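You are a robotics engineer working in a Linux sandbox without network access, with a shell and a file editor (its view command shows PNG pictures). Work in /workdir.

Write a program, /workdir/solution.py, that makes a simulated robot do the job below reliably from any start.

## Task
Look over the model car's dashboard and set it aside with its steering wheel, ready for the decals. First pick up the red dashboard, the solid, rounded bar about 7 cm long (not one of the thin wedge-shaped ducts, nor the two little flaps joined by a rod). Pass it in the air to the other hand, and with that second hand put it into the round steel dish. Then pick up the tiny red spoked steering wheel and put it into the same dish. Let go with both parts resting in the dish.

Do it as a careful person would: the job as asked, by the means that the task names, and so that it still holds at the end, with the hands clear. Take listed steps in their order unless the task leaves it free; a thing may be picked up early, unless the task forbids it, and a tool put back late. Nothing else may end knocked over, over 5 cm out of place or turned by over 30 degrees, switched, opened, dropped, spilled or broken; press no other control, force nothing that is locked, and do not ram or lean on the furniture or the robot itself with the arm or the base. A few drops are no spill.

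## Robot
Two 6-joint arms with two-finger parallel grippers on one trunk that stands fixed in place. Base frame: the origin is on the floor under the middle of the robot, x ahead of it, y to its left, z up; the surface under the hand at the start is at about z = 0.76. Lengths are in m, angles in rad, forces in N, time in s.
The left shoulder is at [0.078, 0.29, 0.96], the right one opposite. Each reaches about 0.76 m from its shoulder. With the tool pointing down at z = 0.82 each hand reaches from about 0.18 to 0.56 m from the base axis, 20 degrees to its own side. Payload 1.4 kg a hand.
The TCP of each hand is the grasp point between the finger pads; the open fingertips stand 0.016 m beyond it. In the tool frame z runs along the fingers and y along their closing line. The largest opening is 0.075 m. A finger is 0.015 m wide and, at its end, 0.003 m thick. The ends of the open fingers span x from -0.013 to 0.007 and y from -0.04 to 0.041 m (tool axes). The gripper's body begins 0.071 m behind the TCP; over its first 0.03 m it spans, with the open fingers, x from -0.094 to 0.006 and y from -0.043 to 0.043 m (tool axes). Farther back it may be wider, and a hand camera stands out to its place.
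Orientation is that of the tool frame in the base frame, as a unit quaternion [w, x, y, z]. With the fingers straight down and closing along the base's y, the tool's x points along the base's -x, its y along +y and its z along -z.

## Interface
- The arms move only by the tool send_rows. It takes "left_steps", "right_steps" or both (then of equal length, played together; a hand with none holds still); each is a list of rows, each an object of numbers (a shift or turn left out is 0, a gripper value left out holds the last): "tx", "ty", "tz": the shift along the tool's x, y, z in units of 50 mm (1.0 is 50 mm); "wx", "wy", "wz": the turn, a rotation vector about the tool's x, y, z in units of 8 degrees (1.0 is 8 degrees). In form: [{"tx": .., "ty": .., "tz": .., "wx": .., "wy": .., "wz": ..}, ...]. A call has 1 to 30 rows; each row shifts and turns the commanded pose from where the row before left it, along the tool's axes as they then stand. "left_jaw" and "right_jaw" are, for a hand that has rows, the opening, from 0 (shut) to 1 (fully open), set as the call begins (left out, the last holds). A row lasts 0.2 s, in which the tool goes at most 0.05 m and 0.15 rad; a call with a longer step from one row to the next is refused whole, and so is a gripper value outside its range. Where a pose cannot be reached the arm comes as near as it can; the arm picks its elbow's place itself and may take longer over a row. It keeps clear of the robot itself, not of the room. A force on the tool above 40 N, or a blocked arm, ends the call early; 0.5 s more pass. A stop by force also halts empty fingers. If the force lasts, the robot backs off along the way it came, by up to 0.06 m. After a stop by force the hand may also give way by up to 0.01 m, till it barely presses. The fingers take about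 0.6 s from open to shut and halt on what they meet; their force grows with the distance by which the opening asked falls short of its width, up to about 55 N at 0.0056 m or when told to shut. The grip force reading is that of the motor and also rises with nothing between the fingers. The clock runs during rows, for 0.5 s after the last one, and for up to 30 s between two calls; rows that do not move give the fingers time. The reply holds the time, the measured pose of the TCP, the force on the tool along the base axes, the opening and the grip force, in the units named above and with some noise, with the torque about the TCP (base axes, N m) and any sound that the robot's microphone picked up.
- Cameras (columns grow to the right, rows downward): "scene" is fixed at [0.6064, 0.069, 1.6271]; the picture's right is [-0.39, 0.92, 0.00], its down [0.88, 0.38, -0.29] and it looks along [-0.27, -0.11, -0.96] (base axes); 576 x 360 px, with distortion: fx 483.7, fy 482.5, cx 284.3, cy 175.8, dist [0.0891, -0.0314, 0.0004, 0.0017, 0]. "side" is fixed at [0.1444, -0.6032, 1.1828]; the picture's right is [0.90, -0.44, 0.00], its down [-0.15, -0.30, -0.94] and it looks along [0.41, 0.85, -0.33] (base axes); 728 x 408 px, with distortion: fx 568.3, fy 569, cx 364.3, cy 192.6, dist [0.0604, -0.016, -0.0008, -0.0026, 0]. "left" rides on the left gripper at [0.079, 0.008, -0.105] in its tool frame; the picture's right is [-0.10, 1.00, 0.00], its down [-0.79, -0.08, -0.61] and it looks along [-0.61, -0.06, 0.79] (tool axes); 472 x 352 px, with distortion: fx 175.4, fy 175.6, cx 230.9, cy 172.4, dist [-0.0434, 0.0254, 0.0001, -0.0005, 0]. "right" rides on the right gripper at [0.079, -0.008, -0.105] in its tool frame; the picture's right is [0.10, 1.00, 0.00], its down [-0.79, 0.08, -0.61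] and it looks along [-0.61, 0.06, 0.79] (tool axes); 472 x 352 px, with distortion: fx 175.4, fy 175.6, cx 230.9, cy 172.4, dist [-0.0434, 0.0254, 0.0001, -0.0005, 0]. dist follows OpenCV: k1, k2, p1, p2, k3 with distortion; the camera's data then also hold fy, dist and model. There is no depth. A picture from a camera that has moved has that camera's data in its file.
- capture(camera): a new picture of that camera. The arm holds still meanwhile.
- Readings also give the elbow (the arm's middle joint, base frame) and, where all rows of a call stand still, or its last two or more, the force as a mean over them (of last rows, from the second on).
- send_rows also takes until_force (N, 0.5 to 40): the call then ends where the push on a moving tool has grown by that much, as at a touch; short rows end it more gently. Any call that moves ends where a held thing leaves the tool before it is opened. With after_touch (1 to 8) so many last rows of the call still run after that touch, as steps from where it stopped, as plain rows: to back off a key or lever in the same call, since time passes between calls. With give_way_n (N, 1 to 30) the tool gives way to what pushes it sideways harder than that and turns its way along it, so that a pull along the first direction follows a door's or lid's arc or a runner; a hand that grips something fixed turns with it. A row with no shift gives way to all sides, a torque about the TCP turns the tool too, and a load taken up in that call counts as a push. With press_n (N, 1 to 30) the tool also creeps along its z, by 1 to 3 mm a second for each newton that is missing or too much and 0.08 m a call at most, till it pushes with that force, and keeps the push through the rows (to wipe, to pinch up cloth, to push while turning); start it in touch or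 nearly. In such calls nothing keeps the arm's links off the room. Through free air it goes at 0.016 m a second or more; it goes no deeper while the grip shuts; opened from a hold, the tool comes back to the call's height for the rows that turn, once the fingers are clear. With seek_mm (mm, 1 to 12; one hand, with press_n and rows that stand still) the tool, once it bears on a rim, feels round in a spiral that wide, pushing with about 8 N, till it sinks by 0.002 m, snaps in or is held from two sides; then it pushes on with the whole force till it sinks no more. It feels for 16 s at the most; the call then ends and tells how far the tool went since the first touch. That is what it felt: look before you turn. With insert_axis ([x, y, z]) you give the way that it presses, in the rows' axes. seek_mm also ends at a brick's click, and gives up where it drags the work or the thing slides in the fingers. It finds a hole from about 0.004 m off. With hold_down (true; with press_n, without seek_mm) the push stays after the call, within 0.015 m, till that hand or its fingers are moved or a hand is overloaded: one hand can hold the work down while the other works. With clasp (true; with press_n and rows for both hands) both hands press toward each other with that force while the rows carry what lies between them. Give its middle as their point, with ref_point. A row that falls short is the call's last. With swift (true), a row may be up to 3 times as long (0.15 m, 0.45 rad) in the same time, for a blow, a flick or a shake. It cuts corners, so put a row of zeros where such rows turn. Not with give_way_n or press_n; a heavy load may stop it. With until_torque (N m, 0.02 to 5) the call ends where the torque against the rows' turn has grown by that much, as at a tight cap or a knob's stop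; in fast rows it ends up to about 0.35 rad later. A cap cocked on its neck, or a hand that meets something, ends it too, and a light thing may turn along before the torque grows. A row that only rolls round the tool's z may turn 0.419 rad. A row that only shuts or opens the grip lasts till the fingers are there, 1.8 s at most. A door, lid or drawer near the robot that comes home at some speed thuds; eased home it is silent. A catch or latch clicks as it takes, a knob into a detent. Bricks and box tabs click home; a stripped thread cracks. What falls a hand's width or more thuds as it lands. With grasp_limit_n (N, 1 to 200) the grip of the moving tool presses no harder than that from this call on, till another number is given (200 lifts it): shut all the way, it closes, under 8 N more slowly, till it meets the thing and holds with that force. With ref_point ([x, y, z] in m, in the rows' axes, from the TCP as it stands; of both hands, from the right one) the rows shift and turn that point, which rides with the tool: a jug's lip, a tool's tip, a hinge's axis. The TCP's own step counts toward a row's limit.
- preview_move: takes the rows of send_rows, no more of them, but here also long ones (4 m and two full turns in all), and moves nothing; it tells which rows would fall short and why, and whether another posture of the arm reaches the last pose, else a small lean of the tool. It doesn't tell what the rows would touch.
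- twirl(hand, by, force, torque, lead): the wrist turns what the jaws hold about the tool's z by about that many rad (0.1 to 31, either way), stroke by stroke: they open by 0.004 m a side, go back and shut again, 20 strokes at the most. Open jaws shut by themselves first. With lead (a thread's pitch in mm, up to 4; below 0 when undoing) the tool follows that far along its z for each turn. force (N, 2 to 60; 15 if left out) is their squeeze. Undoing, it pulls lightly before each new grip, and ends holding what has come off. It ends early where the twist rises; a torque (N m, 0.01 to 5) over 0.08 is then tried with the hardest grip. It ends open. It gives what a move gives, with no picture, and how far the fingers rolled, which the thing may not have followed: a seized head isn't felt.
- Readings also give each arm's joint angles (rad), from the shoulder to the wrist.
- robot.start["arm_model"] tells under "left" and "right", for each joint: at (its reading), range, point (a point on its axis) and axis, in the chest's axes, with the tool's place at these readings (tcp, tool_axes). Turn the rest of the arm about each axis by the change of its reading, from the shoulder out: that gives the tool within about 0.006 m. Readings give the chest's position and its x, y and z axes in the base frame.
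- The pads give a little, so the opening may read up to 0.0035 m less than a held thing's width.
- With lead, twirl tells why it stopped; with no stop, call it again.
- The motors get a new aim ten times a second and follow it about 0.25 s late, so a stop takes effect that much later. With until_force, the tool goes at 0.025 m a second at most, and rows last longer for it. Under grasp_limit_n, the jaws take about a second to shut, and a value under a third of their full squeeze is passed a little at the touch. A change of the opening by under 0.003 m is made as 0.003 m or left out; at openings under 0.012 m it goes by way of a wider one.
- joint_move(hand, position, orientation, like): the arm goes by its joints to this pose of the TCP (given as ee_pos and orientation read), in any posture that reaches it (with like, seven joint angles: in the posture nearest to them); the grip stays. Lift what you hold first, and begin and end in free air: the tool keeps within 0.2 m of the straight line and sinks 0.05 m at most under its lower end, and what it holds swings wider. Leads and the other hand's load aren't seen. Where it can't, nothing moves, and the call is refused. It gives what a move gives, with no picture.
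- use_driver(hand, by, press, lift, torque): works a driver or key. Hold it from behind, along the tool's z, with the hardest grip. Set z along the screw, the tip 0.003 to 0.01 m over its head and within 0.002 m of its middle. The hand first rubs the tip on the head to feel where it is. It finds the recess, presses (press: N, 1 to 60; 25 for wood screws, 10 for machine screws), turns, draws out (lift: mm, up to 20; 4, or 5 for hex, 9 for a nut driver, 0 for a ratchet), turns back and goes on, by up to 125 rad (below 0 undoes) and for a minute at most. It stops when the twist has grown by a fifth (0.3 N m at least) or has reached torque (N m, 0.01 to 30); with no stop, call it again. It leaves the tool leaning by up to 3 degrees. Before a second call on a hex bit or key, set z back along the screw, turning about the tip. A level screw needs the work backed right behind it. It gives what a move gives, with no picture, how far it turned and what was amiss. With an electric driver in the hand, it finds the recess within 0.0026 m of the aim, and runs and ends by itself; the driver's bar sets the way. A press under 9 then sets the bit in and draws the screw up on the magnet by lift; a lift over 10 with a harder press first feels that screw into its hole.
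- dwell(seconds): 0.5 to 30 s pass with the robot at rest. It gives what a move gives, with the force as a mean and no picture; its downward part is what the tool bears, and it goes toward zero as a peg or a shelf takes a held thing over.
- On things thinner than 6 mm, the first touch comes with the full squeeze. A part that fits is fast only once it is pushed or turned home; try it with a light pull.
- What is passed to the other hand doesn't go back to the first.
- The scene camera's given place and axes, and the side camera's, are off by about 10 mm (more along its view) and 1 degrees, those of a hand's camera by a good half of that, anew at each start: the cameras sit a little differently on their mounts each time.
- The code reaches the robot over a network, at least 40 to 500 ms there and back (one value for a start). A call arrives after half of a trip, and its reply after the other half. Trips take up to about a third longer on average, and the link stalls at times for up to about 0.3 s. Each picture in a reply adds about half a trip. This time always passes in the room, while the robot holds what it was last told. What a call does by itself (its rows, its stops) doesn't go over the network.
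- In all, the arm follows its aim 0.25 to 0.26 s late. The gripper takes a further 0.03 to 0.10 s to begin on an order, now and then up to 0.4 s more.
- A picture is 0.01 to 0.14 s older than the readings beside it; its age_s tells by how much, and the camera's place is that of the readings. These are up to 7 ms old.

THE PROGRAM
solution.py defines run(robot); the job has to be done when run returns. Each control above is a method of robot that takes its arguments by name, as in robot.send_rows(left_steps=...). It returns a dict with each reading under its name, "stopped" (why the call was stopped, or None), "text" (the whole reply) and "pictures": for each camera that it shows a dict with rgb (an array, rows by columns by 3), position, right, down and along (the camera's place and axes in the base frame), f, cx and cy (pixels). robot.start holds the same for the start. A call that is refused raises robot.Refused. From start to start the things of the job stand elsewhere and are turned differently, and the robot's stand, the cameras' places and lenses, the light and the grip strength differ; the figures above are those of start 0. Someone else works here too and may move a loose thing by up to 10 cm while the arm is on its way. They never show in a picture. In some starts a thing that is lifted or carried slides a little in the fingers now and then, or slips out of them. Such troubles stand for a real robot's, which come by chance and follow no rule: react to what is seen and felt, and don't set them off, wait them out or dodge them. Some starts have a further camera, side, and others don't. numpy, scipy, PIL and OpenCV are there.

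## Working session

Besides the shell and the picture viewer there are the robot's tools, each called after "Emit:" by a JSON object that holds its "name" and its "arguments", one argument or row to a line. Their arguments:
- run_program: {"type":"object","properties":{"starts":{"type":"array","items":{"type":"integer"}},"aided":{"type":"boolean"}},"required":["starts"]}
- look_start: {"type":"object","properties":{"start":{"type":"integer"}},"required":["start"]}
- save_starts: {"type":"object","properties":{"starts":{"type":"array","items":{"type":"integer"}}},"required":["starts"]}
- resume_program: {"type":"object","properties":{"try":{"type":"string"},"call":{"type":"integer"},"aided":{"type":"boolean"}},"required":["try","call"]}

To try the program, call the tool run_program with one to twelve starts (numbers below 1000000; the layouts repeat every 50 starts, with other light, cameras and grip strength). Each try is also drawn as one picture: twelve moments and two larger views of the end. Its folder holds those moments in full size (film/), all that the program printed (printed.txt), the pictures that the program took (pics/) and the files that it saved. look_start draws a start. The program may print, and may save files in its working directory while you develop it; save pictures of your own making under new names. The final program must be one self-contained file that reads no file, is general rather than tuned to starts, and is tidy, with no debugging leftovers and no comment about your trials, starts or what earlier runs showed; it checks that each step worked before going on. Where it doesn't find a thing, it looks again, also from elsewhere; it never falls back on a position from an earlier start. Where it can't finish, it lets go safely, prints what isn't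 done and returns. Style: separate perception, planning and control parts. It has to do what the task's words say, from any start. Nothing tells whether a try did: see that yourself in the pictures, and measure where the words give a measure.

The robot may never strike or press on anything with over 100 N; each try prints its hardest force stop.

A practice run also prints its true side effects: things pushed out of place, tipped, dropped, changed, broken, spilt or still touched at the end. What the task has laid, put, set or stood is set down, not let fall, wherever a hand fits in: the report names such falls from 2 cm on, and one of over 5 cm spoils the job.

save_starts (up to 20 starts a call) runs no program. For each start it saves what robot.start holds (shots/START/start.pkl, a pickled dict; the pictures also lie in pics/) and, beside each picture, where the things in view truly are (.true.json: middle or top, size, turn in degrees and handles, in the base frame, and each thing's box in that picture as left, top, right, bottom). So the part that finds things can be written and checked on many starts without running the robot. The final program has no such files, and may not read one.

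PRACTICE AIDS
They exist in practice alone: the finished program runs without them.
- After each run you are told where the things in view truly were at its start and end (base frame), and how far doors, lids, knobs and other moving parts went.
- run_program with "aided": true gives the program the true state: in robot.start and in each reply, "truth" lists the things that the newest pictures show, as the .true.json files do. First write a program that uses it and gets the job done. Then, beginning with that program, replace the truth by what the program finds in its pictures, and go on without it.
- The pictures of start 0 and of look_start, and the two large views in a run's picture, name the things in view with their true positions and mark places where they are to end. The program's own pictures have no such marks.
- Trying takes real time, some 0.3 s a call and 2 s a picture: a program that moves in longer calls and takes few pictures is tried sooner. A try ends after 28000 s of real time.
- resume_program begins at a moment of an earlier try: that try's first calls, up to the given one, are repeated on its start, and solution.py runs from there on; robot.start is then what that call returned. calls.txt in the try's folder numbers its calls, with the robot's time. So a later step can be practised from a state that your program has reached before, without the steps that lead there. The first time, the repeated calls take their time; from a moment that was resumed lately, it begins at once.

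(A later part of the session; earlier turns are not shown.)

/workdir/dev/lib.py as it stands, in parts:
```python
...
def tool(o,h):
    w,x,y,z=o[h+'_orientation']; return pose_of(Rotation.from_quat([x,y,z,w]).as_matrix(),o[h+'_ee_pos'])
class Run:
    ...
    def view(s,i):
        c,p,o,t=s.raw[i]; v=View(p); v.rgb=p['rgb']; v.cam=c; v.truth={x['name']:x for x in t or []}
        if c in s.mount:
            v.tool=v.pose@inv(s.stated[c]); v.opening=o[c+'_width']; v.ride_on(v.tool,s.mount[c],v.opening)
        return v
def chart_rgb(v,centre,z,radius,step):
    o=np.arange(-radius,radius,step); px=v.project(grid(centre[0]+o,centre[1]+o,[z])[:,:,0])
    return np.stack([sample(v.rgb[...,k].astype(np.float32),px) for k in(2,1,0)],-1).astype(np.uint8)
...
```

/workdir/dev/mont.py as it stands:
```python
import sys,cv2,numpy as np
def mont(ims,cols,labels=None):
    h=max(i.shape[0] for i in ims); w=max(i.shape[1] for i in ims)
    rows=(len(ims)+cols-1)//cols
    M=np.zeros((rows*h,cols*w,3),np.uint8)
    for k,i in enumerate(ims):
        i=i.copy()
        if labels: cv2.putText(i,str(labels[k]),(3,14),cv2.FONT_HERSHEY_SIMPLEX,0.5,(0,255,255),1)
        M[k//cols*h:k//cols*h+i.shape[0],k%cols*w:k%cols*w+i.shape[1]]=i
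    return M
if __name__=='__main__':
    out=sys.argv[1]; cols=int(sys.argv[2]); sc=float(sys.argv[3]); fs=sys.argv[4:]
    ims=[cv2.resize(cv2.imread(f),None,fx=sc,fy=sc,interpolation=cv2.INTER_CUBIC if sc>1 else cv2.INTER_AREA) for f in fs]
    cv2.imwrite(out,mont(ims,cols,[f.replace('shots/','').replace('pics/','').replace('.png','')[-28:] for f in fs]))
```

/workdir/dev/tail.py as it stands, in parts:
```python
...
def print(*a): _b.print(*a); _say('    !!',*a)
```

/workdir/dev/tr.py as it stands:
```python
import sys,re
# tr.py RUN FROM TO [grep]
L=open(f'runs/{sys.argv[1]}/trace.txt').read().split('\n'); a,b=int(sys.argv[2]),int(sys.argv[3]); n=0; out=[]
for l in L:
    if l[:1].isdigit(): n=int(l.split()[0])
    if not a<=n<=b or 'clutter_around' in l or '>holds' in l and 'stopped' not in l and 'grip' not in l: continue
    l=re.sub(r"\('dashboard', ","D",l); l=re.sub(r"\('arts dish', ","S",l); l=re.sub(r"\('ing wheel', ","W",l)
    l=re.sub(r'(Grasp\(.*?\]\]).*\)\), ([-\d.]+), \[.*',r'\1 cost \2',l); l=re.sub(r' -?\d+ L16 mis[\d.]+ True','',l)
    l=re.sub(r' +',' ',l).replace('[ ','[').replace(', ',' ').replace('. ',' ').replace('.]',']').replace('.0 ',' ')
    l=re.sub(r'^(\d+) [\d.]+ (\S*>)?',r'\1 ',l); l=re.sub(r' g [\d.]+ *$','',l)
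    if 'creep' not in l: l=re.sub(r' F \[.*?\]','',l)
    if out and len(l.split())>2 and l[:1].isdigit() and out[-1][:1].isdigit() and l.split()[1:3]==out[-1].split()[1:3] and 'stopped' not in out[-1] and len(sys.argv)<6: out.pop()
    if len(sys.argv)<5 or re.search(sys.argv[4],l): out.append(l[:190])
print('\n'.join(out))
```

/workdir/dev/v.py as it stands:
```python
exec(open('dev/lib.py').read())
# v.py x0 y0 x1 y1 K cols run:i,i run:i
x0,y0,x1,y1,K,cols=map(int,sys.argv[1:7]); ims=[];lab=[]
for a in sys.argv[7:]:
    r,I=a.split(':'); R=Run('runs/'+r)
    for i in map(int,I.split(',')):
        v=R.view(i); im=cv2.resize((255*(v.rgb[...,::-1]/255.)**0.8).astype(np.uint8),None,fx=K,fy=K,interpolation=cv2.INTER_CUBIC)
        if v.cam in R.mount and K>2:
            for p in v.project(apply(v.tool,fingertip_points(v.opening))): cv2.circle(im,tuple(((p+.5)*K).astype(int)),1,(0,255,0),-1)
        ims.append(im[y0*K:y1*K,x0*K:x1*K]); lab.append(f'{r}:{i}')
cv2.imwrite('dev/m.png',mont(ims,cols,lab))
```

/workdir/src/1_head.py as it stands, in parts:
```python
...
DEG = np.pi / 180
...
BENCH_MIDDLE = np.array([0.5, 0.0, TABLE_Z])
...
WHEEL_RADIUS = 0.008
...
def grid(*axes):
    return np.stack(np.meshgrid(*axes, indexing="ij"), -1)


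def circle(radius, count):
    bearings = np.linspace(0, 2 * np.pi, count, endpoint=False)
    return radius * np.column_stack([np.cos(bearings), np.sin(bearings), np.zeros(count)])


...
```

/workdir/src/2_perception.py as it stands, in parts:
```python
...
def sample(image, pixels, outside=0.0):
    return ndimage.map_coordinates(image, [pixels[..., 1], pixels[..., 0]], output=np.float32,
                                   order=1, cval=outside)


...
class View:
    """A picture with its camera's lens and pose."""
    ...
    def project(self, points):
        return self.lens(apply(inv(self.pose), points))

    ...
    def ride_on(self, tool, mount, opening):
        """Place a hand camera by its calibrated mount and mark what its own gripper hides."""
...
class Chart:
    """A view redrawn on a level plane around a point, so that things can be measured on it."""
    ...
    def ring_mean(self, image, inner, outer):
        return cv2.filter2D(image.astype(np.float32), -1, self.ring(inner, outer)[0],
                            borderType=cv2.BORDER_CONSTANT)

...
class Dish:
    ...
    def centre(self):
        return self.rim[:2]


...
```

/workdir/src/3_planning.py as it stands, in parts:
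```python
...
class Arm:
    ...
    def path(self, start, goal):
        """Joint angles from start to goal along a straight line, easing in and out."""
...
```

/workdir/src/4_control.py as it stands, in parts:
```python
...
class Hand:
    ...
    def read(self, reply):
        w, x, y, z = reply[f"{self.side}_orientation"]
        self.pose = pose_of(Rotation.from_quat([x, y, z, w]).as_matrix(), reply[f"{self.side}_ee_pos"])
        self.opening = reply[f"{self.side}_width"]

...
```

View /workdir/dev/m.png

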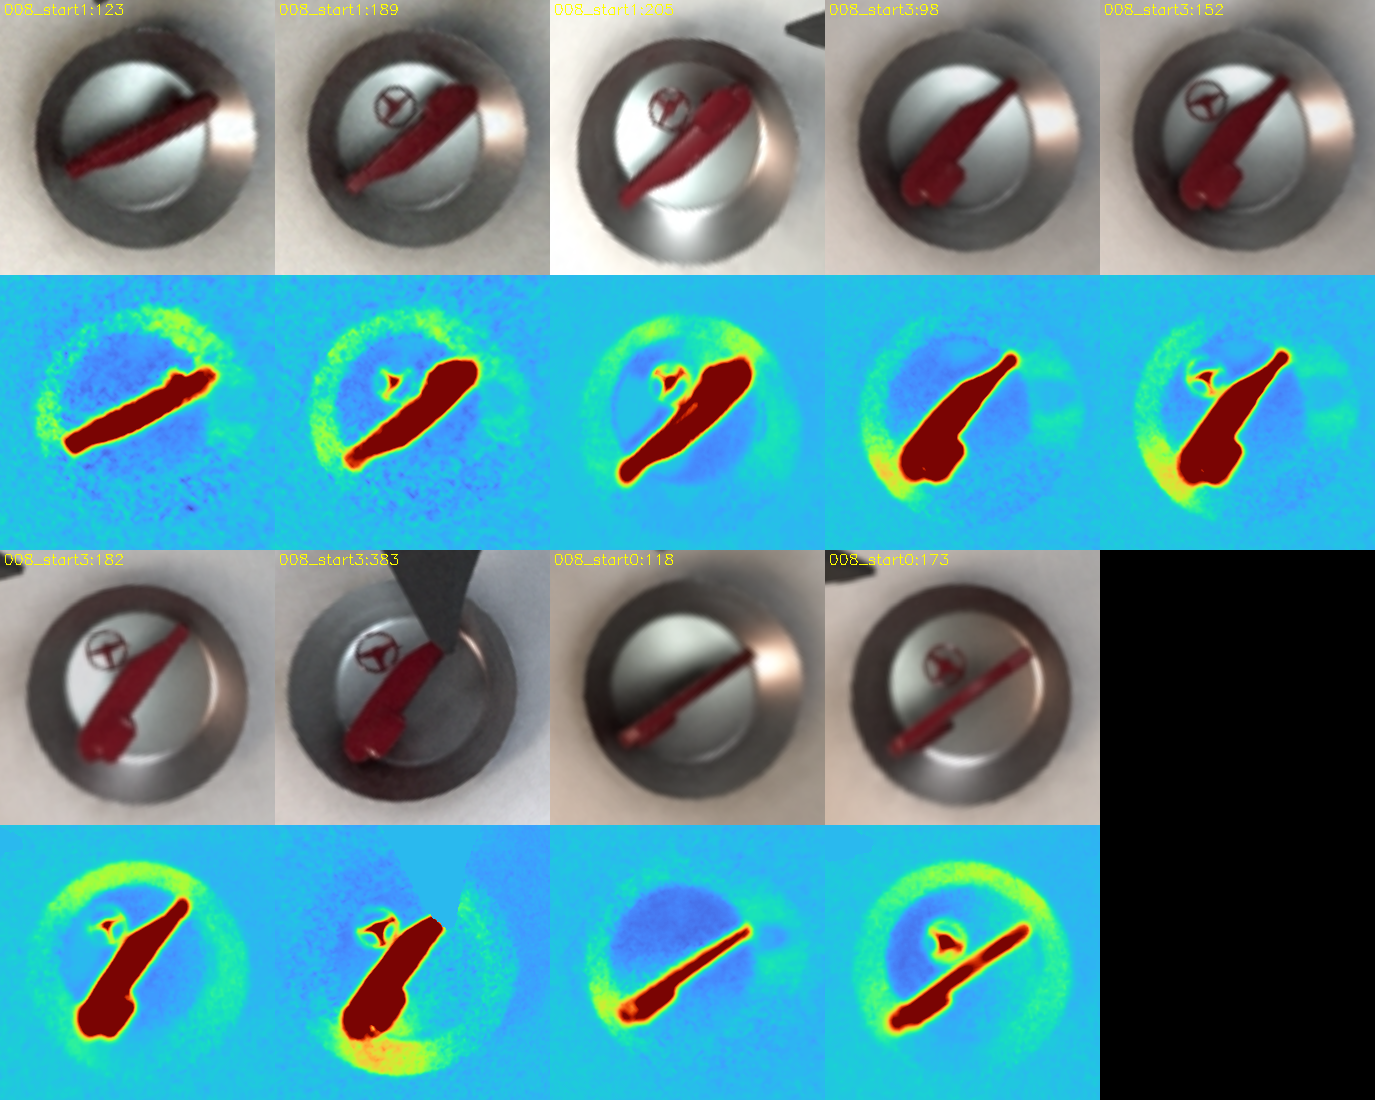

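```bash
cd /workdir && python dev/tr.py 008_start2 205 480 | grep -v -E "set_opening|holds" | cut -c1-150 | head -120; python dev/v.py 100 40 380 260 2 3 008_start2:218,233,259,263,396,402
```

```text
205 rise r 6 [[599.7 -130.8 820.1] ypr[-84 8 -144]] w 17.4
206 travel r 23 [[603.6 -133 833.8] ypr[-64 -14 -164]] w 17.4
208 right [D[621 -134 773] -106 27) S[624 -136 768] -136 0) W[573 -226 762] -145 0)]
 find_dishes (Dish([0.629 -0.1456 0.7611]))
 locate_dish Dish([0.6285 -0.1455 0.7679])
 survey_dish Contents(arr(2574 2) True False)
210 travel r 13 [[247.6 -418.3 949.2] ypr[180 -0 -180]] w 75
211 scene [D[621 -134 773] -106 27) S[624 -136 768] -136 0) W[573 -226 762] -145 0)]
 find_wheels (Part([567 -211]) Part([933 -25]))
 plan_wheel_grasp Grasp([[567 -211.1 776.4] ypr[80 -5 180]] cost 2.8887
213 travel r 22 [[566.3 -209.5 836 ] ypr[80 -5 -180]] w 75
215 right [D[621 -134 773] -106 27) S[624 -136 768] -136 0) W[573 -226 762] -145 0)]
 find_wheels (Part([568.5 -218.5]))
 plan_wheel_grasp Grasp([[568.5 -218.6 776.4] ypr[80 -5 180]] cost 1.5666
216 travel r 9 [[568 -217.5 796.8] ypr[80 -5 180]] w 75
218 right [D[621 -134 773] -106 27) S[624 -136 768] -136 0) W[573 -226 762] -145 0)]
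 find_wheels ()
220 travel r 7 [[569.8 -219 838.6] ypr[80 -5 180]] w 38.9
222 right [D[621 -134 773] -106 27) S[624 -136 768] -136 0) W[573 -226 762] -145 0)]
 find_wheels (Part([568.5 -221.5]))
 plan_wheel_grasp Grasp([[568.5 -221.6 776.4] ypr[80 -5 180]] cost 1.4332
226 travel r 6 [[566.2 -221.5 792.7] ypr[80 -5 -179]] w 75
228 right [D[621 -134 773] -106 27) S[624 -136 768] -136 0) W[573 -226 762] -145 0)]
 find_wheels (Part([572.5 -219.5]))
231 travel r 6 [[572 -219.8 795 ] ypr[80 -5 -180]] w 38.9
233 right [D[621 -134 773] -106 27) S[624 -136 768] -136 0) W[573 -226 762] -145 0)]
 find_wheels ()
235 travel r 6 [[572.4 -220.7 833.9] ypr[80 -5 -180]] w 38.9
237 right [D[621 -134 773] -106 27) S[624 -136 768] -136 0) W[573 -226 762] -145 0)]
 find_wheels (Part([570 -220]))
 plan_wheel_grasp Grasp([[570 -220.1 776.4] ypr[80 -5 180]] cost 1.5574
239 travel r 6 [[570.7 -220.8 797.1] ypr[80 -5 180]] w 75
241 right [D[621 -134 773] -106 27) S[624 -136 768] -136 0) W[573 -226 762] -145 0)]
 find_wheels (Part([572.5 -218.5]))
254 creep r 6 [[571 -218.5 772.3] ypr[80 -5 -179]] F [-1.4 -0.6 2.5] w 38.9
255 right [D[621 -134 773] -106 27) S[624 -136 768] -136 0) W[573 -226 762] -145 0)]
 find_wheels (Part([574.5 -220 ]))
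257 travel r 6 [[573.8 -219.9 789.5] ypr[80 -5 -180]] w 38.9
259 right [D[621 -134 773] -106 27) S[624 -136 768] -136 0) W[573 -226 762] -145 0)]
 find_wheels ()
261 travel r 6 [[573.4 -220.9 830.3] ypr[80 -5 -180]] w 38.9
263 right [D[621 -134 773] -106 27) S[624 -136 768] -136 0) W[573 -226 762] -145 0)]
 find_wheels ()
264 travel r 14 [[607.3 -167.3 840.5] ypr[93 -14 165]] w 75
266 right [D[621 -134 773] -106 27) S[624 -136 768] -136 0) W[573 -226 762] -145 0)]
 find_dishes (Dish([0.6185 -0.1315 0.7679]))
 locate_dish Dish([0.6211 -0.132 0.7631])
 survey_dish Contents(arr(2682 2) True False)
268 travel r 20 [[249.2 -417.9 950.8] ypr[180 0 -180]] w 75
269 scene [D[621 -134 773] -106 27) S[624 -136 768] -136 0) W[573 -226 762] -145 0)]
 find_wheels (Part([567 -211]))
 plan_wheel_grasp Grasp([[567 -211.1 776.4] ypr[80 -5 180]] cost 2.8887
271 travel r 22 [[566.1 -209.7 837.2] ypr[80 -5 -180]] w 75
273 right [D[621 -134 773] -106 27) S[624 -136 768] -136 0) W[573 -226 762] -145 0)]
 find_wheels (Part([568.5 -219 ]))
 plan_wheel_grasp Grasp([[568.5 -219.1 776.4] ypr[80 -5 180]] cost 1.5671
274 travel r 9 [[567.8 -217.3 797 ] ypr[80 -5 180]] w 75
276 right [D[621 -134 773] -106 27) S[624 -136 768] -136 0) W[573 -226 762] -145 0)]
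 find_wheels ()
278 travel r 6 [[568 -220.3 836 ] ypr[80 -5 -180]] w 38.9
280 right [D[621 -134 773] -106 27) S[624 -136 768] -136 0) W[573 -226 762] -145 0)]
 find_wheels (Part([569 -221.5]))
 plan_wheel_grasp Grasp([[569 -221.6 776.4] ypr[80 -5 180]] cost 1.9921
282 travel r 6 [[568.4 -222.3 795.6] ypr[80 -5 -180]] w 75
284 right [D[621 -134 773] -106 27) S[624 -136 768] -136 0) W[573 -226 762] -145 0)]
 find_wheels (Part([572.5 -220 ]))
285 travel r 7 [[572.7 -221.8 796.1] ypr[80 -5 -180]] w 38.9
287 right [D[621 -134 773] -106 27) S[624 -136 768] -136 0) W[573 -226 762] -145 0)]
 find_wheels ()
289 travel r 6 [[572.8 -220.5 837 ] ypr[80 -5 -180]] w 38.9
291 right [D[621 -134 773] -106 27) S[624 -136 768] -136 0) W[573 -226 762] -145 0)]
 find_wheels (Part([570 -220]))
 plan_wheel_grasp Grasp([[570 -220.1 776.4] ypr[80 -5 180]] cost 1.8976
293 travel r 6 [[568.6 -220.7 793.9] ypr[80 -5 -180]] w 75
295 right [D[621 -134 773] -106 27) S[624 -136 768] -136 0) W[573 -226 762] -145 0)]
 find_wheels (Part([573 -219]))
296 travel r 7 [[572.7 -220.4 796.9] ypr[80 -5 -180]] w 38.9
298 right [D[621 -134 773] -106 27) S[624 -136 768] -136 0) W[573 -226 762] -145 0)]
 find_wheels ()
300 travel r 6 [[572.5 -220 836.4] ypr[80 -5 -180]] w 38.9
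302 right [D[621 -134 773] -106 27) S[624 -136 768] -136 0) W[573 -226 762] -145 0)]
 find_wheels (Part([570 -219.5]))
 plan_wheel_grasp Grasp([[570 -219.6 776.4] ypr[80 -5 180]] cost 1.7458
304 travel r 6 [[570.1 -220.3 797.5] ypr[80 -5 180]] w 75
306 right [D[621 -134 773] -106 27) S[624 -136 768] -136 0) W[573 -226 762] -145 0)]
 find_wheels (Part([572.5 -218.5]))
319 creep r 6 [[573.5 -218.5 772.2] ypr[80 -5 -180]] F [0.4 0.5 1.5] w 38.9
320 right [D[621 -134 773] -106 27) S[624 -136 768] -136 0) W[573 -226 762] -145 0)]
 find_wheels (Part([574.5 -220 ]))
322 travel r 6 [[574.7 -220.3 791.3] ypr[80 -5 -180]] w 38.9
324 right [D[621 -134 773] -106 27) S[624 -136 768] -136 0) W[573 -226 762] -145 0)]
 find_wheels ()
326 travel r 6 [[575.3 -220.5 834 ] ypr[80 -5 180]] w 38.9
328 right [D[621 -134 773] -106 27) S[624 -136 768] -136 0) W[573 -226 762] -145 0)]
 find_wheels (Part([570 -223]))
 plan_wheel_grasp Grasp([[570 -223.1 772.2] ypr[80 -5 180]] cost 1.3725
330 travel r 6 [[569.1 -224.1 790.4] ypr[80 -5 -180]] w 75
332 right [D[621 -134 773] -106 27) S[624 -136 768] -136 0) W[573 -226 762] -145 0)]
 find_wheels (Part([573 -222]))
334 rise r 6 [[568.3 -222.9 814.9] ypr[80 -5 -179]] w 38.9
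335 travel r 14 [[598.9 -152.3 834.8] ypr[94 -14 165]] w 38.9
337 right [D[621 -134 773] -106 27) S[624 -136 768] -136 0) W[573 -226 762] -145 0)]
 find_dishes (Dish([0.6191 -0.132 0.7631]))
 locate_dish Dish([0.621 -0.1323 0.7624])
 survey_dish Contents(arr(2750 2) True False)
339 travel r 20 [[250.6 -417.4 950.6] ypr[180 1 -180]] w 75
340 scene [D[621 -134 773] -106 27) S[624 -136 768] -136 0) W[573 -226 762] -145 0)]
 find_wheels (Part([567 -211]) Part([933 -25]) Part([583 -112]))
 plan_wheel_grasp Grasp([[567 -211.1 776.4] ypr[80 -5 180]] cost 2.8887
342 travel r 22 [[566.9 -210.7 836.8] ypr[80 -5 180]] w 75
344 right [D[621 -134 773] -106 27) S[624 -136 768] -136 0) W[573 -226 762] -145 0)]
 find_wheels (Part([569 -219]))
 plan_wheel_grasp Grasp([[569 -219.1 776.4] ypr[80 -5 180]] cost 2.1974
346 travel r 6 [[568 -219.5 794.2] ypr[80 -5 -180]] w 75
348 right [D[621 -134 773] -106 27) S[624 -136 768] -136 0) W[573 -226 762] -145 0)]
 find_wheels (Part([572.5 -220 ]))
349 travel r 7 [[571.4 -220.7 795.3] ypr[80 -5 -180]] w 39.2
351 right [D[621 -134 773] -106 27) S[624 -136 768] -136 0) W[573 -226 762] -145 0)]
 find_wheels ()
353 travel r 6 [[573.8 -220.5 837.9] ypr[80 -5 180]] w 39.2Traceback (most recent call last):
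  File "/workdir/dev/v.py", line 7, in <module>
    v=R.view(i); im=cv2.resize((255*(v.rgb[...,::-1]/255.)**0.8).astype(np.uint8),None,fx=K,fy=K,interpolation=cv2.INTER_CUBIC)
  File "<string>", line 25, in view
KeyError: 396
```

```bash
cd /workdir && python dev/tr.py 008_start2 354 520 | grep -v -E "set_opening" | cut -c1-150 | grep -v "^[0-9]* right.*W\[573 -226" | tail -75;  python dev/v.py 150 60 330 200 3 3 008_start2:218,233,255,259,263,222
```

```text
 find_dishes (Dish([0.778 0.011 0.777]) Dish([0.595 -0.129 0.777]))
 locate_dish Dish([0.6211 -0.1397 0.7632])
 plan_release ([[594.7 -133.4 763.8] ypr[167 30 174]] -0.7005)
415 travel r 6 [[594.3 -132.9 799.7] ypr[167 30 174]] w 16
417 right [D[624 -135 772] -103 23) S[625 -135 768] -136 0) W[604 -128 803] -60 42)]
 find_dishes (Dish([0.6121 -0.1417 0.7632]))
 locate_dish Dish([0.624 -0.1423 0.7603])
419 travel r 6 [[598.1 -136.5 780.6] ypr[167 30 174]] w 16
421 right [D[624 -135 772] -103 23) S[625 -135 768] -136 0) W[608 -132 784] -60 42)]
 find_dishes (Dish([0.616 -0.1413 0.7603]) Dish([0.78 -0.0083 0.7603]))
 locate_dish Dish([0.6259 -0.1414 0.7593])
429 creep r 6 [[601.3 -134.5 770.8] ypr[167 30 174]] F [-1.8 -1.1 1.7] w 16
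431 right [D[626 -135 772] -102 19) S[627 -135 768] -136 0) W[611 -131 774] -60 42)]
 find_dishes (Dish([0.7649 -0.0004 0.7593]))
 locate_dish Dish([0.7321 -0.006 0.7594])
 plan_release ([[703.2 -0.7 771.4] ypr[100 0 130]] 20.3777)
433 rise r 6 [[601.9 -133.8 818.2] ypr[167 30 174]] w 16
434 travel r 29 [[702 1.3 810.1] ypr[100 0 131]] w 16
436 right [D[626 -135 772] -102 18) S[626 -135 768] -136 0) W[698 -5 820] -111 50)]
 find_dishes ()
 locate_dish None
439 rise r 6 [[700.3 3.4 815.5] ypr[100 0 131]] w 16
441 travel r 12 [[396.9 -236.5 816.6] ypr[180 -0 -180]] w 16
442 scene [D[626 -135 772] -102 18) S[626 -135 768] -136 0) W[406 -233 802] -40 14)]
 find_dishes (Dish([0.622 -0.118 0.777]) Dish([0.97 -0.446 0.777]))
443 holds r 2 [[396.9 -236.6 816.6] ypr[180 -0 -180]] w 16
 plan_release ([[595.5 -111.6 777.5] ypr[167 30 174]] 0.2705)
444 travel r 22 [[594.9 -108.8 816.2] ypr[167 30 174]] w 16
446 right [D[626 -135 772] -102 18) S[626 -135 768] -136 0) W[604 -106 819] -60 42)]
 find_dishes (Dish([0.594 -0.13 0.777]) Dish([0.779 0.012 0.777]))
 locate_dish Dish([0.6223 -0.1396 0.763 ])
 plan_release ([[595.8 -133.2 763.5] ypr[167 30 174]] -0.7117)
450 travel r 6 [[596.9 -133 802.6] ypr[167 30 174]] w 16
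452 right [D[626 -135 772] -102 18) S[626 -135 768] -136 0) W[606 -129 806] -60 43)]
 find_dishes (Dish([0.6153 -0.1416 0.763 ]))
 locate_dish Dish([0.6249 -0.142 0.7605])
453 travel r 7 [[597.9 -135.3 783.7] ypr[167 30 174]] w 16
455 right [D[626 -135 772] -102 18) S[626 -135 768] -136 0) W[607 -131 787] -60 42)]
 find_dishes (Dish([0.6159 -0.141 0.7605]) Dish([0.7839 -0.006 0.7605]))
 locate_dish Dish([0.6537 -0.1527 0.7431])
 plan_release ([[627.1 -147.3 743.8] ypr[164 29 168]] -0.2213)
457 rise r 6 [[598.1 -135.4 817.5] ypr[167 30 174]] w 16
459 travel r 6 [[627 -146.8 780.1] ypr[164 29 169]] w 16
461 right [D[626 -135 772] -102 16) S[626 -135 768] -136 0) W[636 -143 785] -61 43)]
 find_dishes ()
 locate_dish Dish([0.6817 -0.159 0.7365])
 plan_release ([[654.2 -153.3 737 ] ypr[163 34 168]] 0.6224)
463 rise r 6 [[626.9 -147 820 ] ypr[164 30 168]] w 16
464 travel r 10 [[652.1 -151.6 775.3] ypr[163 34 168]] w 16
466 right [D[626 -136 771] -100 4) S[626 -135 768] -136 0) W[660 -148 782] -64 47)]
 find_dishes (Dish([0.6737 -0.119 0.7365]))
 locate_dish Dish([0.6692 -0.1529 0.7464])
469 travel r 5 [[643.7 -147.8 768.3] ypr[163 35 168]] w 16
471 right [D[626 -135 771] -102 4) S[626 -135 768] -138 0) W[654 -148 776] -65 48)]
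 find_dishes (Dish([0.6642 -0.1449 0.7464]))
 locate_dish Dish([0.6692 -0.1509 0.7462])
479 creep r 7 [[643.2 -144 768.7] ypr[163 35 168]] F [0.9 -0.4 -2.3] w 16
481 right [D[628 -133 771] -101 4) S[627 -132 768] -137 0) W[652 -144 776] -64 48)]
 find_dishes (Dish([0.8222 0.0011 0.7462]) Dish([0.6672 -0.1429 0.7462]))
 locate_dish Dish([0.7882 0.0021 0.746 ])
 plan_release (None inf)
482 holds r 2 [[642.5 -143.6 768.9] ypr[163 34 168]] w 16
 plan_release (None inf)
483 holds r 2 [[642.6 -143.3 769.4] ypr[163 35 168]] w 16
 plan_release (None inf)
484 holds r 2 [[642.7 -143.1 769.8] ypr[163 35 168]] w 16
 plan_release (None inf)
485 holds r 2 [[642.8 -142.9 770.2] ypr[163 35 168]] w 16
 plan_release (None inf)
488 rise r 6 [[643.7 -141.9 818.4] ypr[163 34 168]] w 16
489 travel r 23 [[399.2 -237.1 815.1] ypr[180 -0 -180]] w 16
506 creep r 5 [[398.7 -240.4 776.4] ypr[-180 -0 -179]] F [0.2 -0.1 -0.5] w 0.6 g 0.2 stopped in row 5 (right hand): the held thing left the tool; the 
508 rise r 9 [[398.3 -240.7 814.7] ypr[180 -1 -179]] w 0.6
509 travel r 26 [[247.6 -420.2 948.6] ypr[180 -0 -180]] w 0.6
```

View /workdir/dev/m.png

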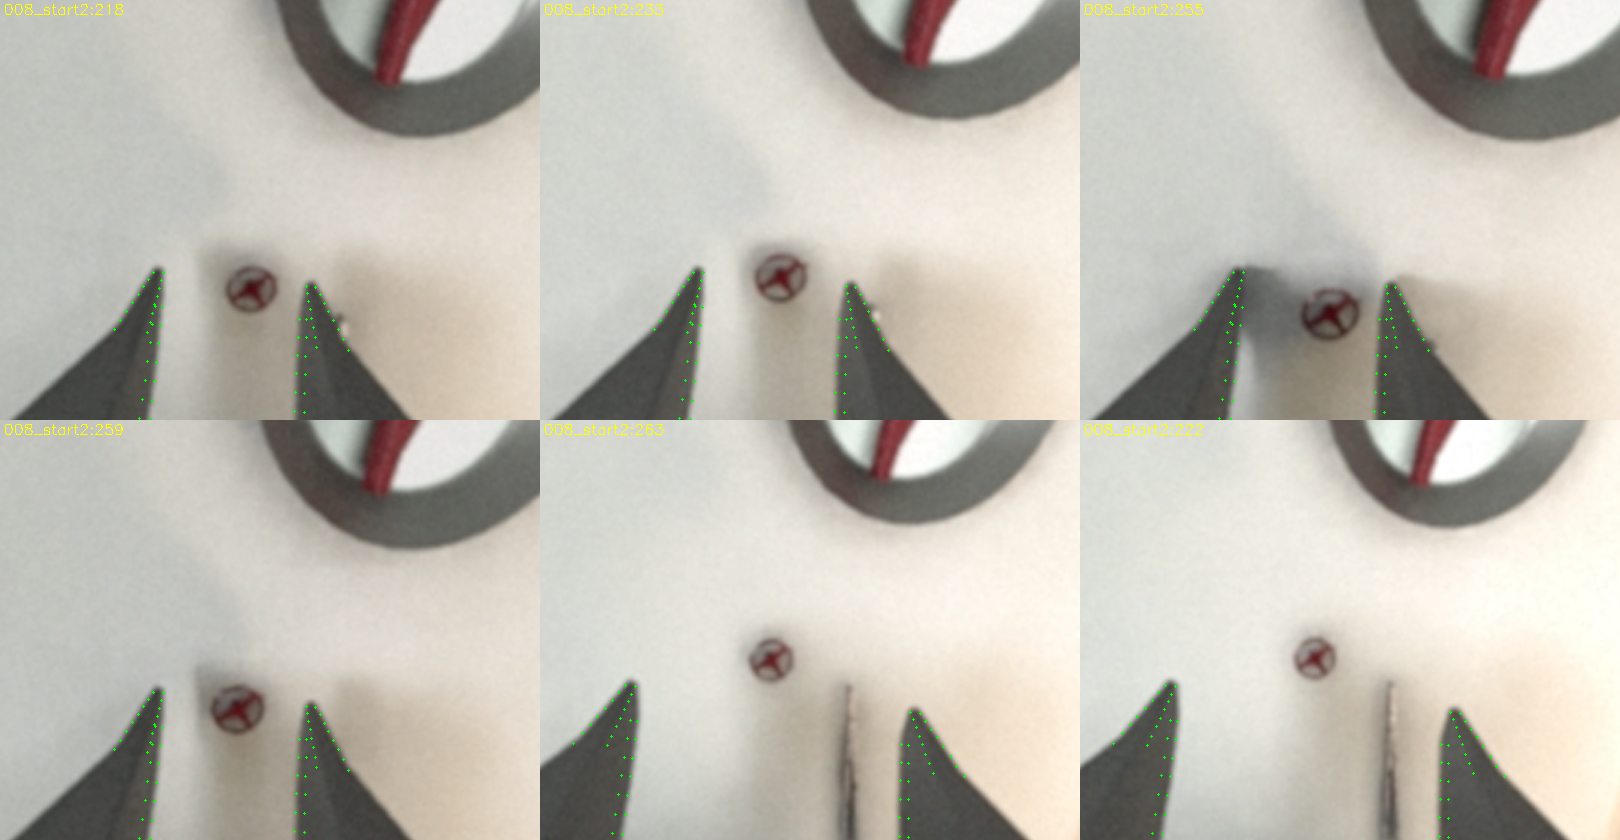

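```bash
cd /workdir && cat > dev/allviews.py <<'EOF'
exec(open('/workdir/dev/lib.py').read())
import json,os
def all_views(runs=None,shots=True):
    if shots:
      for s in range(20):
        st=pickle.load(open(f'shots/{s}/start.pkl','rb'))
        for c,p in st['pictures'].items():
            v=View(p); v.rgb=p['rgb']; v.cam=c; v.truth={}
            for f in glob.glob(f'shots/{s}/pics/*.true.json'):
                t=json.load(open(f)); t=t['things'] if isinstance(t,dict) else t
                v.truth.update({x['name']:x for x in t})
            if c in('left','right'):
                T=tool(st,c); v.tool=T; v.ride_on(T,inv(T)@v.pose,0.075)
            yield f's{s}:{c}',v
    for r in sorted(glob.glob('runs/*')):
        if runs and not any(x in r for x in runs): continue
        if not os.path.exists(r+'/log.pkl') or int(r[5:8])<5: continue
        R=Run(r)
        for i in R.raw:
            v=R.view(i); v.R=R; v.i=i
            if v.truth: yield f'{r[5:]}:{i}',v
EOF
cat > dev/w1.py <<'EOF'
exec(open('/workdir/dev/allviews.py').read())
def cands(view, centre, radius, step):
    chart = Chart(view, centre, centre[2] + 0.003, radius, step)
    inside, around = (0, WHEEL_RADIUS + 0.0005), (WHEEL_RADIUS + 0.003, WHEEL_RADIUS + 0.006)
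    red = chart.ring_mean(np.minimum(chart.red, 0.5), *inside) - chart.ring_mean(np.minimum(chart.red, 0.5), *around)
    peaks = (red > 0.04) & (red == ndimage.maximum_filter(red, int(0.02 / step)))
    rim = (chart.ring_mean(chart.light, WHEEL_RADIUS + 0.0005, WHEEL_RADIUS + 0.0025)
           - chart.ring_mean(chart.light, WHEEL_RADIUS - 0.002, WHEEL_RADIUS))
    for row, column in np.argwhere(peaks):
        reach = int(0.003 / step)
        window = np.s_[max(row - reach, 0):row + reach + 1, max(column - reach, 0):column + reach + 1]
        middle = np.append(chart.xy[window].reshape(-1, 2)[rim[window].argmax()], centre[2] + 0.003)
        yield middle, red[row,column]
out=[]
for n,v in all_views():
    w=v.truth.get('red steering wheel')
    for m,r in cands(v,BENCH_MIDDLE,0.4,0.001):
        if not (0.2<m[0]<0.8): continue
        px=v.project(m+np.array([[0,0,0],[.001,0,0],[0,.001,0]])); sv=np.linalg.svd(px[1:]-px[0])[1]
        if sv[1]<0.2: continue
        d=norm(m[:2]-w['centre'][:2]) if w else 9
        out.append(dict(n=n,cam=v.cam,m=m,red=r,d=d,wz=w['centre'][2] if w else 0,sv=sv,rgb=chart_rgb(v,m,m[2],0.02,0.0005),ch=Chart(v,m,m[2],0.02,0.0005)))
for o in out: c=o.pop('ch'); o['L']=c.light; o['R']=c.red; o['S']=c.seen
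pickle.dump(out,open('dev/wheels.pkl','wb')); print(len(out))
EOF
ls shots/0/pics; head -c 300 shots/0/pics/*scene.true.json; time python dev/w1.py
```

```text
000_left.json
000_left.png
000_left.true.json
000_right.json
000_right.png
000_right.true.json
000_scene.json
000_scene.png
000_scene.true.json
000_side.json
000_side.png
000_side.true.json
{"time_s": 0.0, "things": [{"name": "red dashboard", "centre": [0.486, 0.079, 0.765], "size": [0.067, 0.019, 0.01], "yaw": 161.0, "tilt": 0, "foot_top_z": [0.76, 0.77], "box": [309, 248, 335, 277]}, {"name": "steel parts dish", "centre": [0.586, -0.059, 0.768], "size": [0.088, 0.084, 0.017], "yaw": 6688
real	1m39.493s
user	1m34.432s
sys	0m5.199s
```

```bash
cd /workdir && cat > dev/w2.py <<'EOF'
exec(open('/workdir/dev/lib.py').read())
W=pickle.load(open('dev/wheels.pkl','rb'))
from collections import defaultdict
by=defaultdict(list)
for o in W: by[o['n']].append(o)
for n,l in by.items():
    b=min(l,key=lambda o:o['d'])
    for o in l: o['true']=o is b and b['d']<0.04 and b['wz']<0.765
T=[o for o in W if o['true']]
if __name__=='__main__':
    print(len(T),Counter(o['cam'] for o in T))
    T.sort(key=lambda o:-o['sv'][1]); T=T[::max(1,len(T)//110)]
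    cv2.imwrite('dev/m.png',mont([cv2.resize(o['rgb'],None,fx=1.4,fy=1.4) for o in T],14,[f"{o['sv'][1]:.2f} {o['cam'][:2]}" for o in T]))
EOF
python dev/w2.py
```

```text
228 Counter({'right': 107, 'left': 56, 'scene': 51, 'side': 14})
```

View /workdir/dev/m.png

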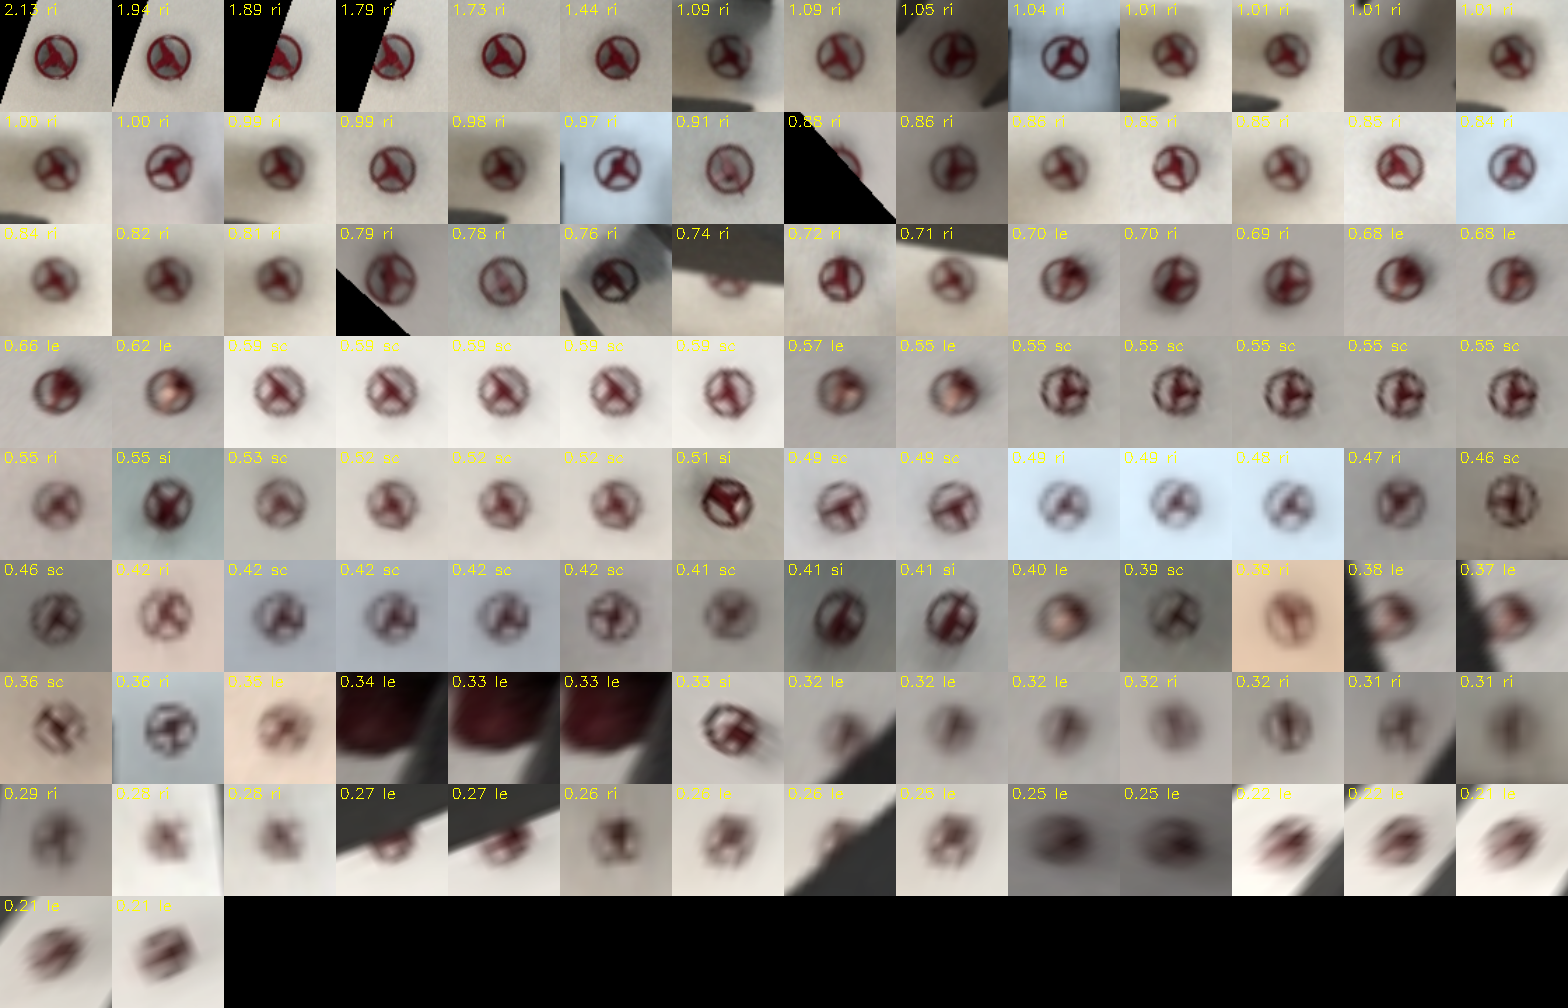

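```bash
cd /workdir && cat > dev/w3.py <<'EOF'
__name__='x'
exec(open('/workdir/dev/w2.py').read())
import sys
step=0.0005
HP=float(sys.argv[1]) if len(sys.argv)>1 else 0.003
BL=float(sys.argv[2]) if len(sys.argv)>2 else 0.9
def G(a,s): return cv2.GaussianBlur(a.astype(np.float32),(0,0),s/step)
def templates(blur):
    x,y=np.mgrid[-40:41,-40:41]*step; r=np.hypot(x,y); out=[]
    for a in np.arange(0,360,20)*DEG:
        m=(np.abs(r-0.0073)<0.0007)|(r<0.003)
        for b in (0,100*DEG,-100*DEG):
            u=x*np.cos(a+b)+y*np.sin(a+b); v=-x*np.sin(a+b)+y*np.cos(a+b)
            m|=(u>0)&(r<0.0075)&(np.abs(v)<0.0022-0.2*u)
        t=-G(m,blur); t=t-G(t,HP); out.append(t[16:-16,16:-16])
    return out
cache={}
for o in W:
    if o['sv'][1]<0.3: o['s']=-1; continue
    b=round(BL*0.001/np.sqrt(o['sv'].prod()),4)
    if b not in cache: cache[b]=templates(b)
    t=np.log(o['L']+20); t=t-G(t,HP); t=t[11:-10,11:-10]
    o['s']=max(cv2.matchTemplate(t,k,cv2.TM_CCOEFF_NORMED).max() for k in cache[b])
T=sorted([o for o in W if o['true'] and o['s']>-1],key=lambda o:o['s']); F=sorted([o for o in W if not o['true'] and o['d']>0.03 and o['d']<9],key=lambda o:-o['s'])
print(np.round([o['s'] for o in T[:40]],2),np.median([o['s'] for o in T])); print(np.round([o['s'] for o in F[:40]],2))
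S=T[:42]+F[:56]
cv2.imwrite('dev/m.png',mont([cv2.resize(o['rgb'],None,fx=1.4,fy=1.4) for o in S],14,[f"{o['s']:.2f} {o['sv'][1]:.2f} {o['cam'][:2]}" for o in S]))
EOF
python dev/w3.py 0.002 0.9; python dev/w3.py 0.005 0.9; python dev/w3.py 0.003 0.9
```

```text
[0.16 0.17 0.22 0.3  0.31 0.32 0.33 0.33 0.33 0.4  0.41 0.42 0.43 0.43 0.44 0.45 0.47 0.48 0.48 0.48 0.49 0.49 0.49 0.5  0.51 0.52 0.53 0.54 0.57 0.58 0.6  0.61 0.61 0.62 0.65 0.65 0.66 0.66 0.68
 0.69] 0.8402686
[0.88 0.87 0.75 0.72 0.7  0.69 0.68 0.67 0.67 0.67 0.67 0.67 0.66 0.66 0.65 0.65 0.65 0.65 0.64 0.63 0.63 0.63 0.63 0.63 0.63 0.63 0.63 0.63 0.63 0.63 0.63 0.63 0.63 0.63 0.63 0.62 0.62 0.62 0.62
 0.62]
[0.27 0.31 0.38 0.38 0.4  0.41 0.43 0.44 0.44 0.45 0.48 0.48 0.55 0.61 0.62 0.62 0.62 0.64 0.65 0.65 0.67 0.68 0.68 0.69 0.69 0.7  0.71 0.72 0.72 0.72 0.72 0.72 0.73 0.74 0.74 0.74 0.74 0.75 0.77
 0.78] 0.88397396
[0.97 0.96 0.91 0.89 0.89 0.87 0.87 0.86 0.86 0.86 0.86 0.86 0.86 0.86 0.86 0.86 0.86 0.86 0.85 0.84 0.84 0.84 0.84 0.84 0.84 0.84 0.84 0.84 0.84 0.84 0.84 0.84 0.84 0.84 0.84 0.83 0.83 0.83 0.83
 0.83]
[0.2  0.22 0.26 0.36 0.38 0.38 0.39 0.4  0.4  0.41 0.41 0.42 0.44 0.45 0.47 0.51 0.52 0.52 0.53 0.53 0.55 0.55 0.55 0.55 0.56 0.57 0.58 0.6  0.62 0.62 0.62 0.62 0.64 0.65 0.65 0.68 0.69 0.7  0.7
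 0.71] 0.8525926
[0.93 0.92 0.83 0.8  0.79 0.77 0.77 0.76 0.75 0.75 0.75 0.75 0.74 0.74 0.74 0.73 0.73 0.73 0.73 0.73 0.73 0.72 0.72 0.72 0.72 0.72 0.72 0.72 0.72 0.72 0.71 0.71 0.71 0.71 0.71 0.71 0.71 0.71 0.71
 0.71]
```

View /workdir/dev/m.png

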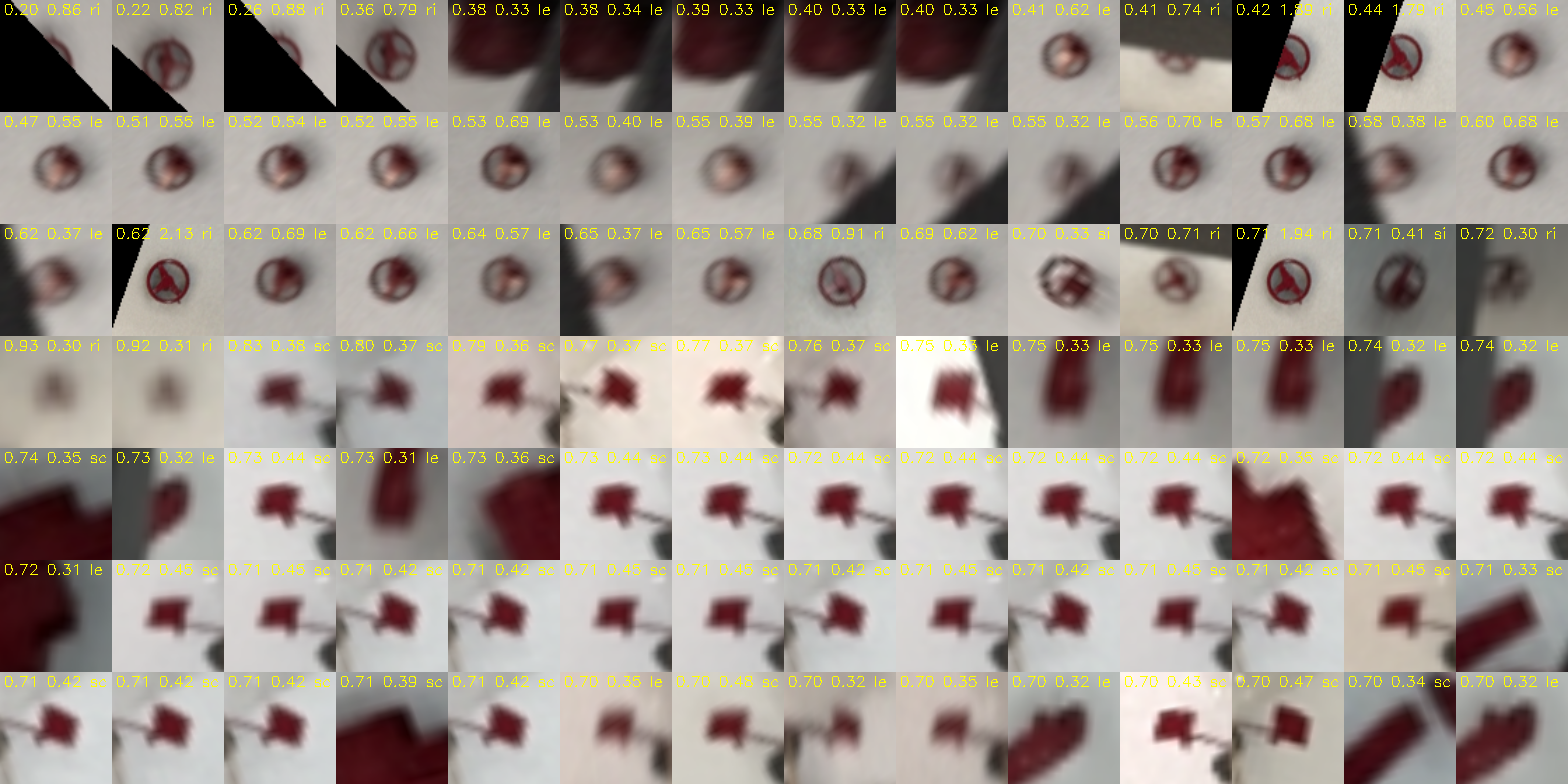

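```bash
cd /workdir && cat > dev/w4.py <<'EOF'
__name__='x'
exec(open('/workdir/dev/w2.py').read())
import sys
step=0.0005
R1,R2,PC=(float(a) for a in sys.argv[1:4])
off=np.arange(-0.003,0.0031,0.0005); C=grid(off,off).reshape(-1,1,1,2)
radii=np.array([0.0047,R1,R2,0.013])
P=C+radii[:,None,None]*circle(1,32)[:,:2]
for o in W:
    if o['sv'][1]<0.3: o['s']=-1; continue
    t=np.log(o['L']+20); pix=((P+0.02)/step)[...,::-1]
    v=sample(t,pix); d=v[:,2]-v[:,1]
    low=np.sort(d,1)[:,:16].mean(1); i=low.argmax(); v=v[i]; d=d[i]; red=sample(o['R'],pix[i])
    o['low']=low[i]; o['s']=np.percentile(d,PC)/(np.percentile(d,75)+0.04); o['open']=np.percentile(v[0]-v[1],85)/(np.median(d)+.02); o['ro']=np.percentile(red[3],75)
    o['dark']=np.median(v[2])-np.percentile(v[0],75)
T=sorted([o for o in W if o['true'] and o['s']>-1],key=lambda o:o['s']); F=sorted([o for o in W if not o['true'] and o['d']>0.03 and o['d']<9],key=lambda o:-o['s'])
print(np.round([o['s'] for o in T[:40]],2),np.median([o['s'] for o in T])); print(np.round([o['s'] for o in F[:40]],2))
S=T[:42]+F[:42]
cv2.imwrite('dev/m.png',mont([cv2.resize(o['rgb'],None,fx=1.4,fy=1.4) for o in S],14,[f"{o['s']:.2f} {o['open']:.2f} {o['cam'][:2]}" for o in S]))
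EOF
python dev/w4.py 0.0073 0.0105 10; python dev/w4.py 0.007 0.010 15;  python dev/w4.py 0.007 0.0095 10; python dev/w4.py 0.007 0.010 10
```

```text
[-0.36 -0.31 -0.24 -0.16 -0.16 -0.03 -0.02 -0.01  0.    0.    0.    0.    0.12  0.12  0.15  0.15  0.2   0.28  0.34  0.38  0.39  0.41  0.44  0.46  0.47  0.48  0.48  0.48  0.48  0.49  0.49  0.49  0.5
  0.5   0.5   0.51  0.51  0.51  0.52  0.52] 0.61173874
[0.67 0.66 0.65 0.58 0.55 0.53 0.52 0.51 0.5  0.5  0.5  0.5  0.49 0.49 0.47 0.47 0.47 0.47 0.47 0.47 0.46 0.46 0.46 0.46 0.45 0.45 0.45 0.45 0.44 0.44 0.44 0.44 0.44 0.43 0.43 0.43 0.42 0.42 0.42
 0.42]
[-0.16 -0.12 -0.08 -0.03 -0.03 -0.02 -0.01  0.    0.    0.    0.04  0.06  0.16  0.24  0.25  0.25  0.27  0.41  0.41  0.43  0.44  0.44  0.44  0.45  0.46  0.47  0.47  0.48  0.48  0.48  0.48  0.48  0.48
  0.49  0.49  0.49  0.49  0.5   0.5   0.51] 0.60643804
[0.7  0.67 0.67 0.66 0.65 0.65 0.65 0.64 0.64 0.63 0.63 0.62 0.61 0.61 0.61 0.6  0.59 0.58 0.57 0.57 0.57 0.57 0.57 0.57 0.57 0.56 0.55 0.55 0.55 0.54 0.54 0.54 0.53 0.53 0.53 0.53 0.53 0.53 0.53
 0.53]
[-0.2  -0.14 -0.14 -0.09 -0.09 -0.09 -0.08 -0.04  0.    0.    0.    0.01  0.17  0.21  0.23  0.27  0.28  0.3   0.3   0.3   0.3   0.31  0.33  0.34  0.36  0.37  0.38  0.38  0.4   0.4   0.4   0.4   0.41
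  0.42  0.42  0.43  0.44  0.44  0.44  0.44] 0.5318636
[0.67 0.63 0.62 0.61 0.58 0.56 0.55 0.54 0.53 0.52 0.52 0.51 0.51 0.5  0.5  0.5  0.5  0.49 0.49 0.49 0.48 0.48 0.48 0.48 0.48 0.48 0.48 0.48 0.47 0.47 0.47 0.47 0.47 0.46 0.46 0.44 0.44 0.43 0.43
 0.42]
[-0.27 -0.17 -0.17 -0.16 -0.15 -0.09 -0.06 -0.04  0.    0.    0.    0.02  0.14  0.21  0.22  0.22  0.24  0.34  0.36  0.37  0.37  0.39  0.39  0.41  0.41  0.42  0.42  0.42  0.43  0.44  0.45  0.45  0.45
  0.45  0.46  0.46  0.47  0.47  0.47  0.47] 0.57850087
[0.68 0.65 0.65 0.58 0.57 0.55 0.54 0.54 0.53 0.51 0.51 0.51 0.5  0.5  0.5  0.49 0.49 0.49 0.49 0.49 0.48 0.48 0.48 0.48 0.47 0.47 0.47 0.47 0.47 0.46 0.46 0.45 0.45 0.45 0.44 0.44 0.44 0.43 0.43
 0.43]
```

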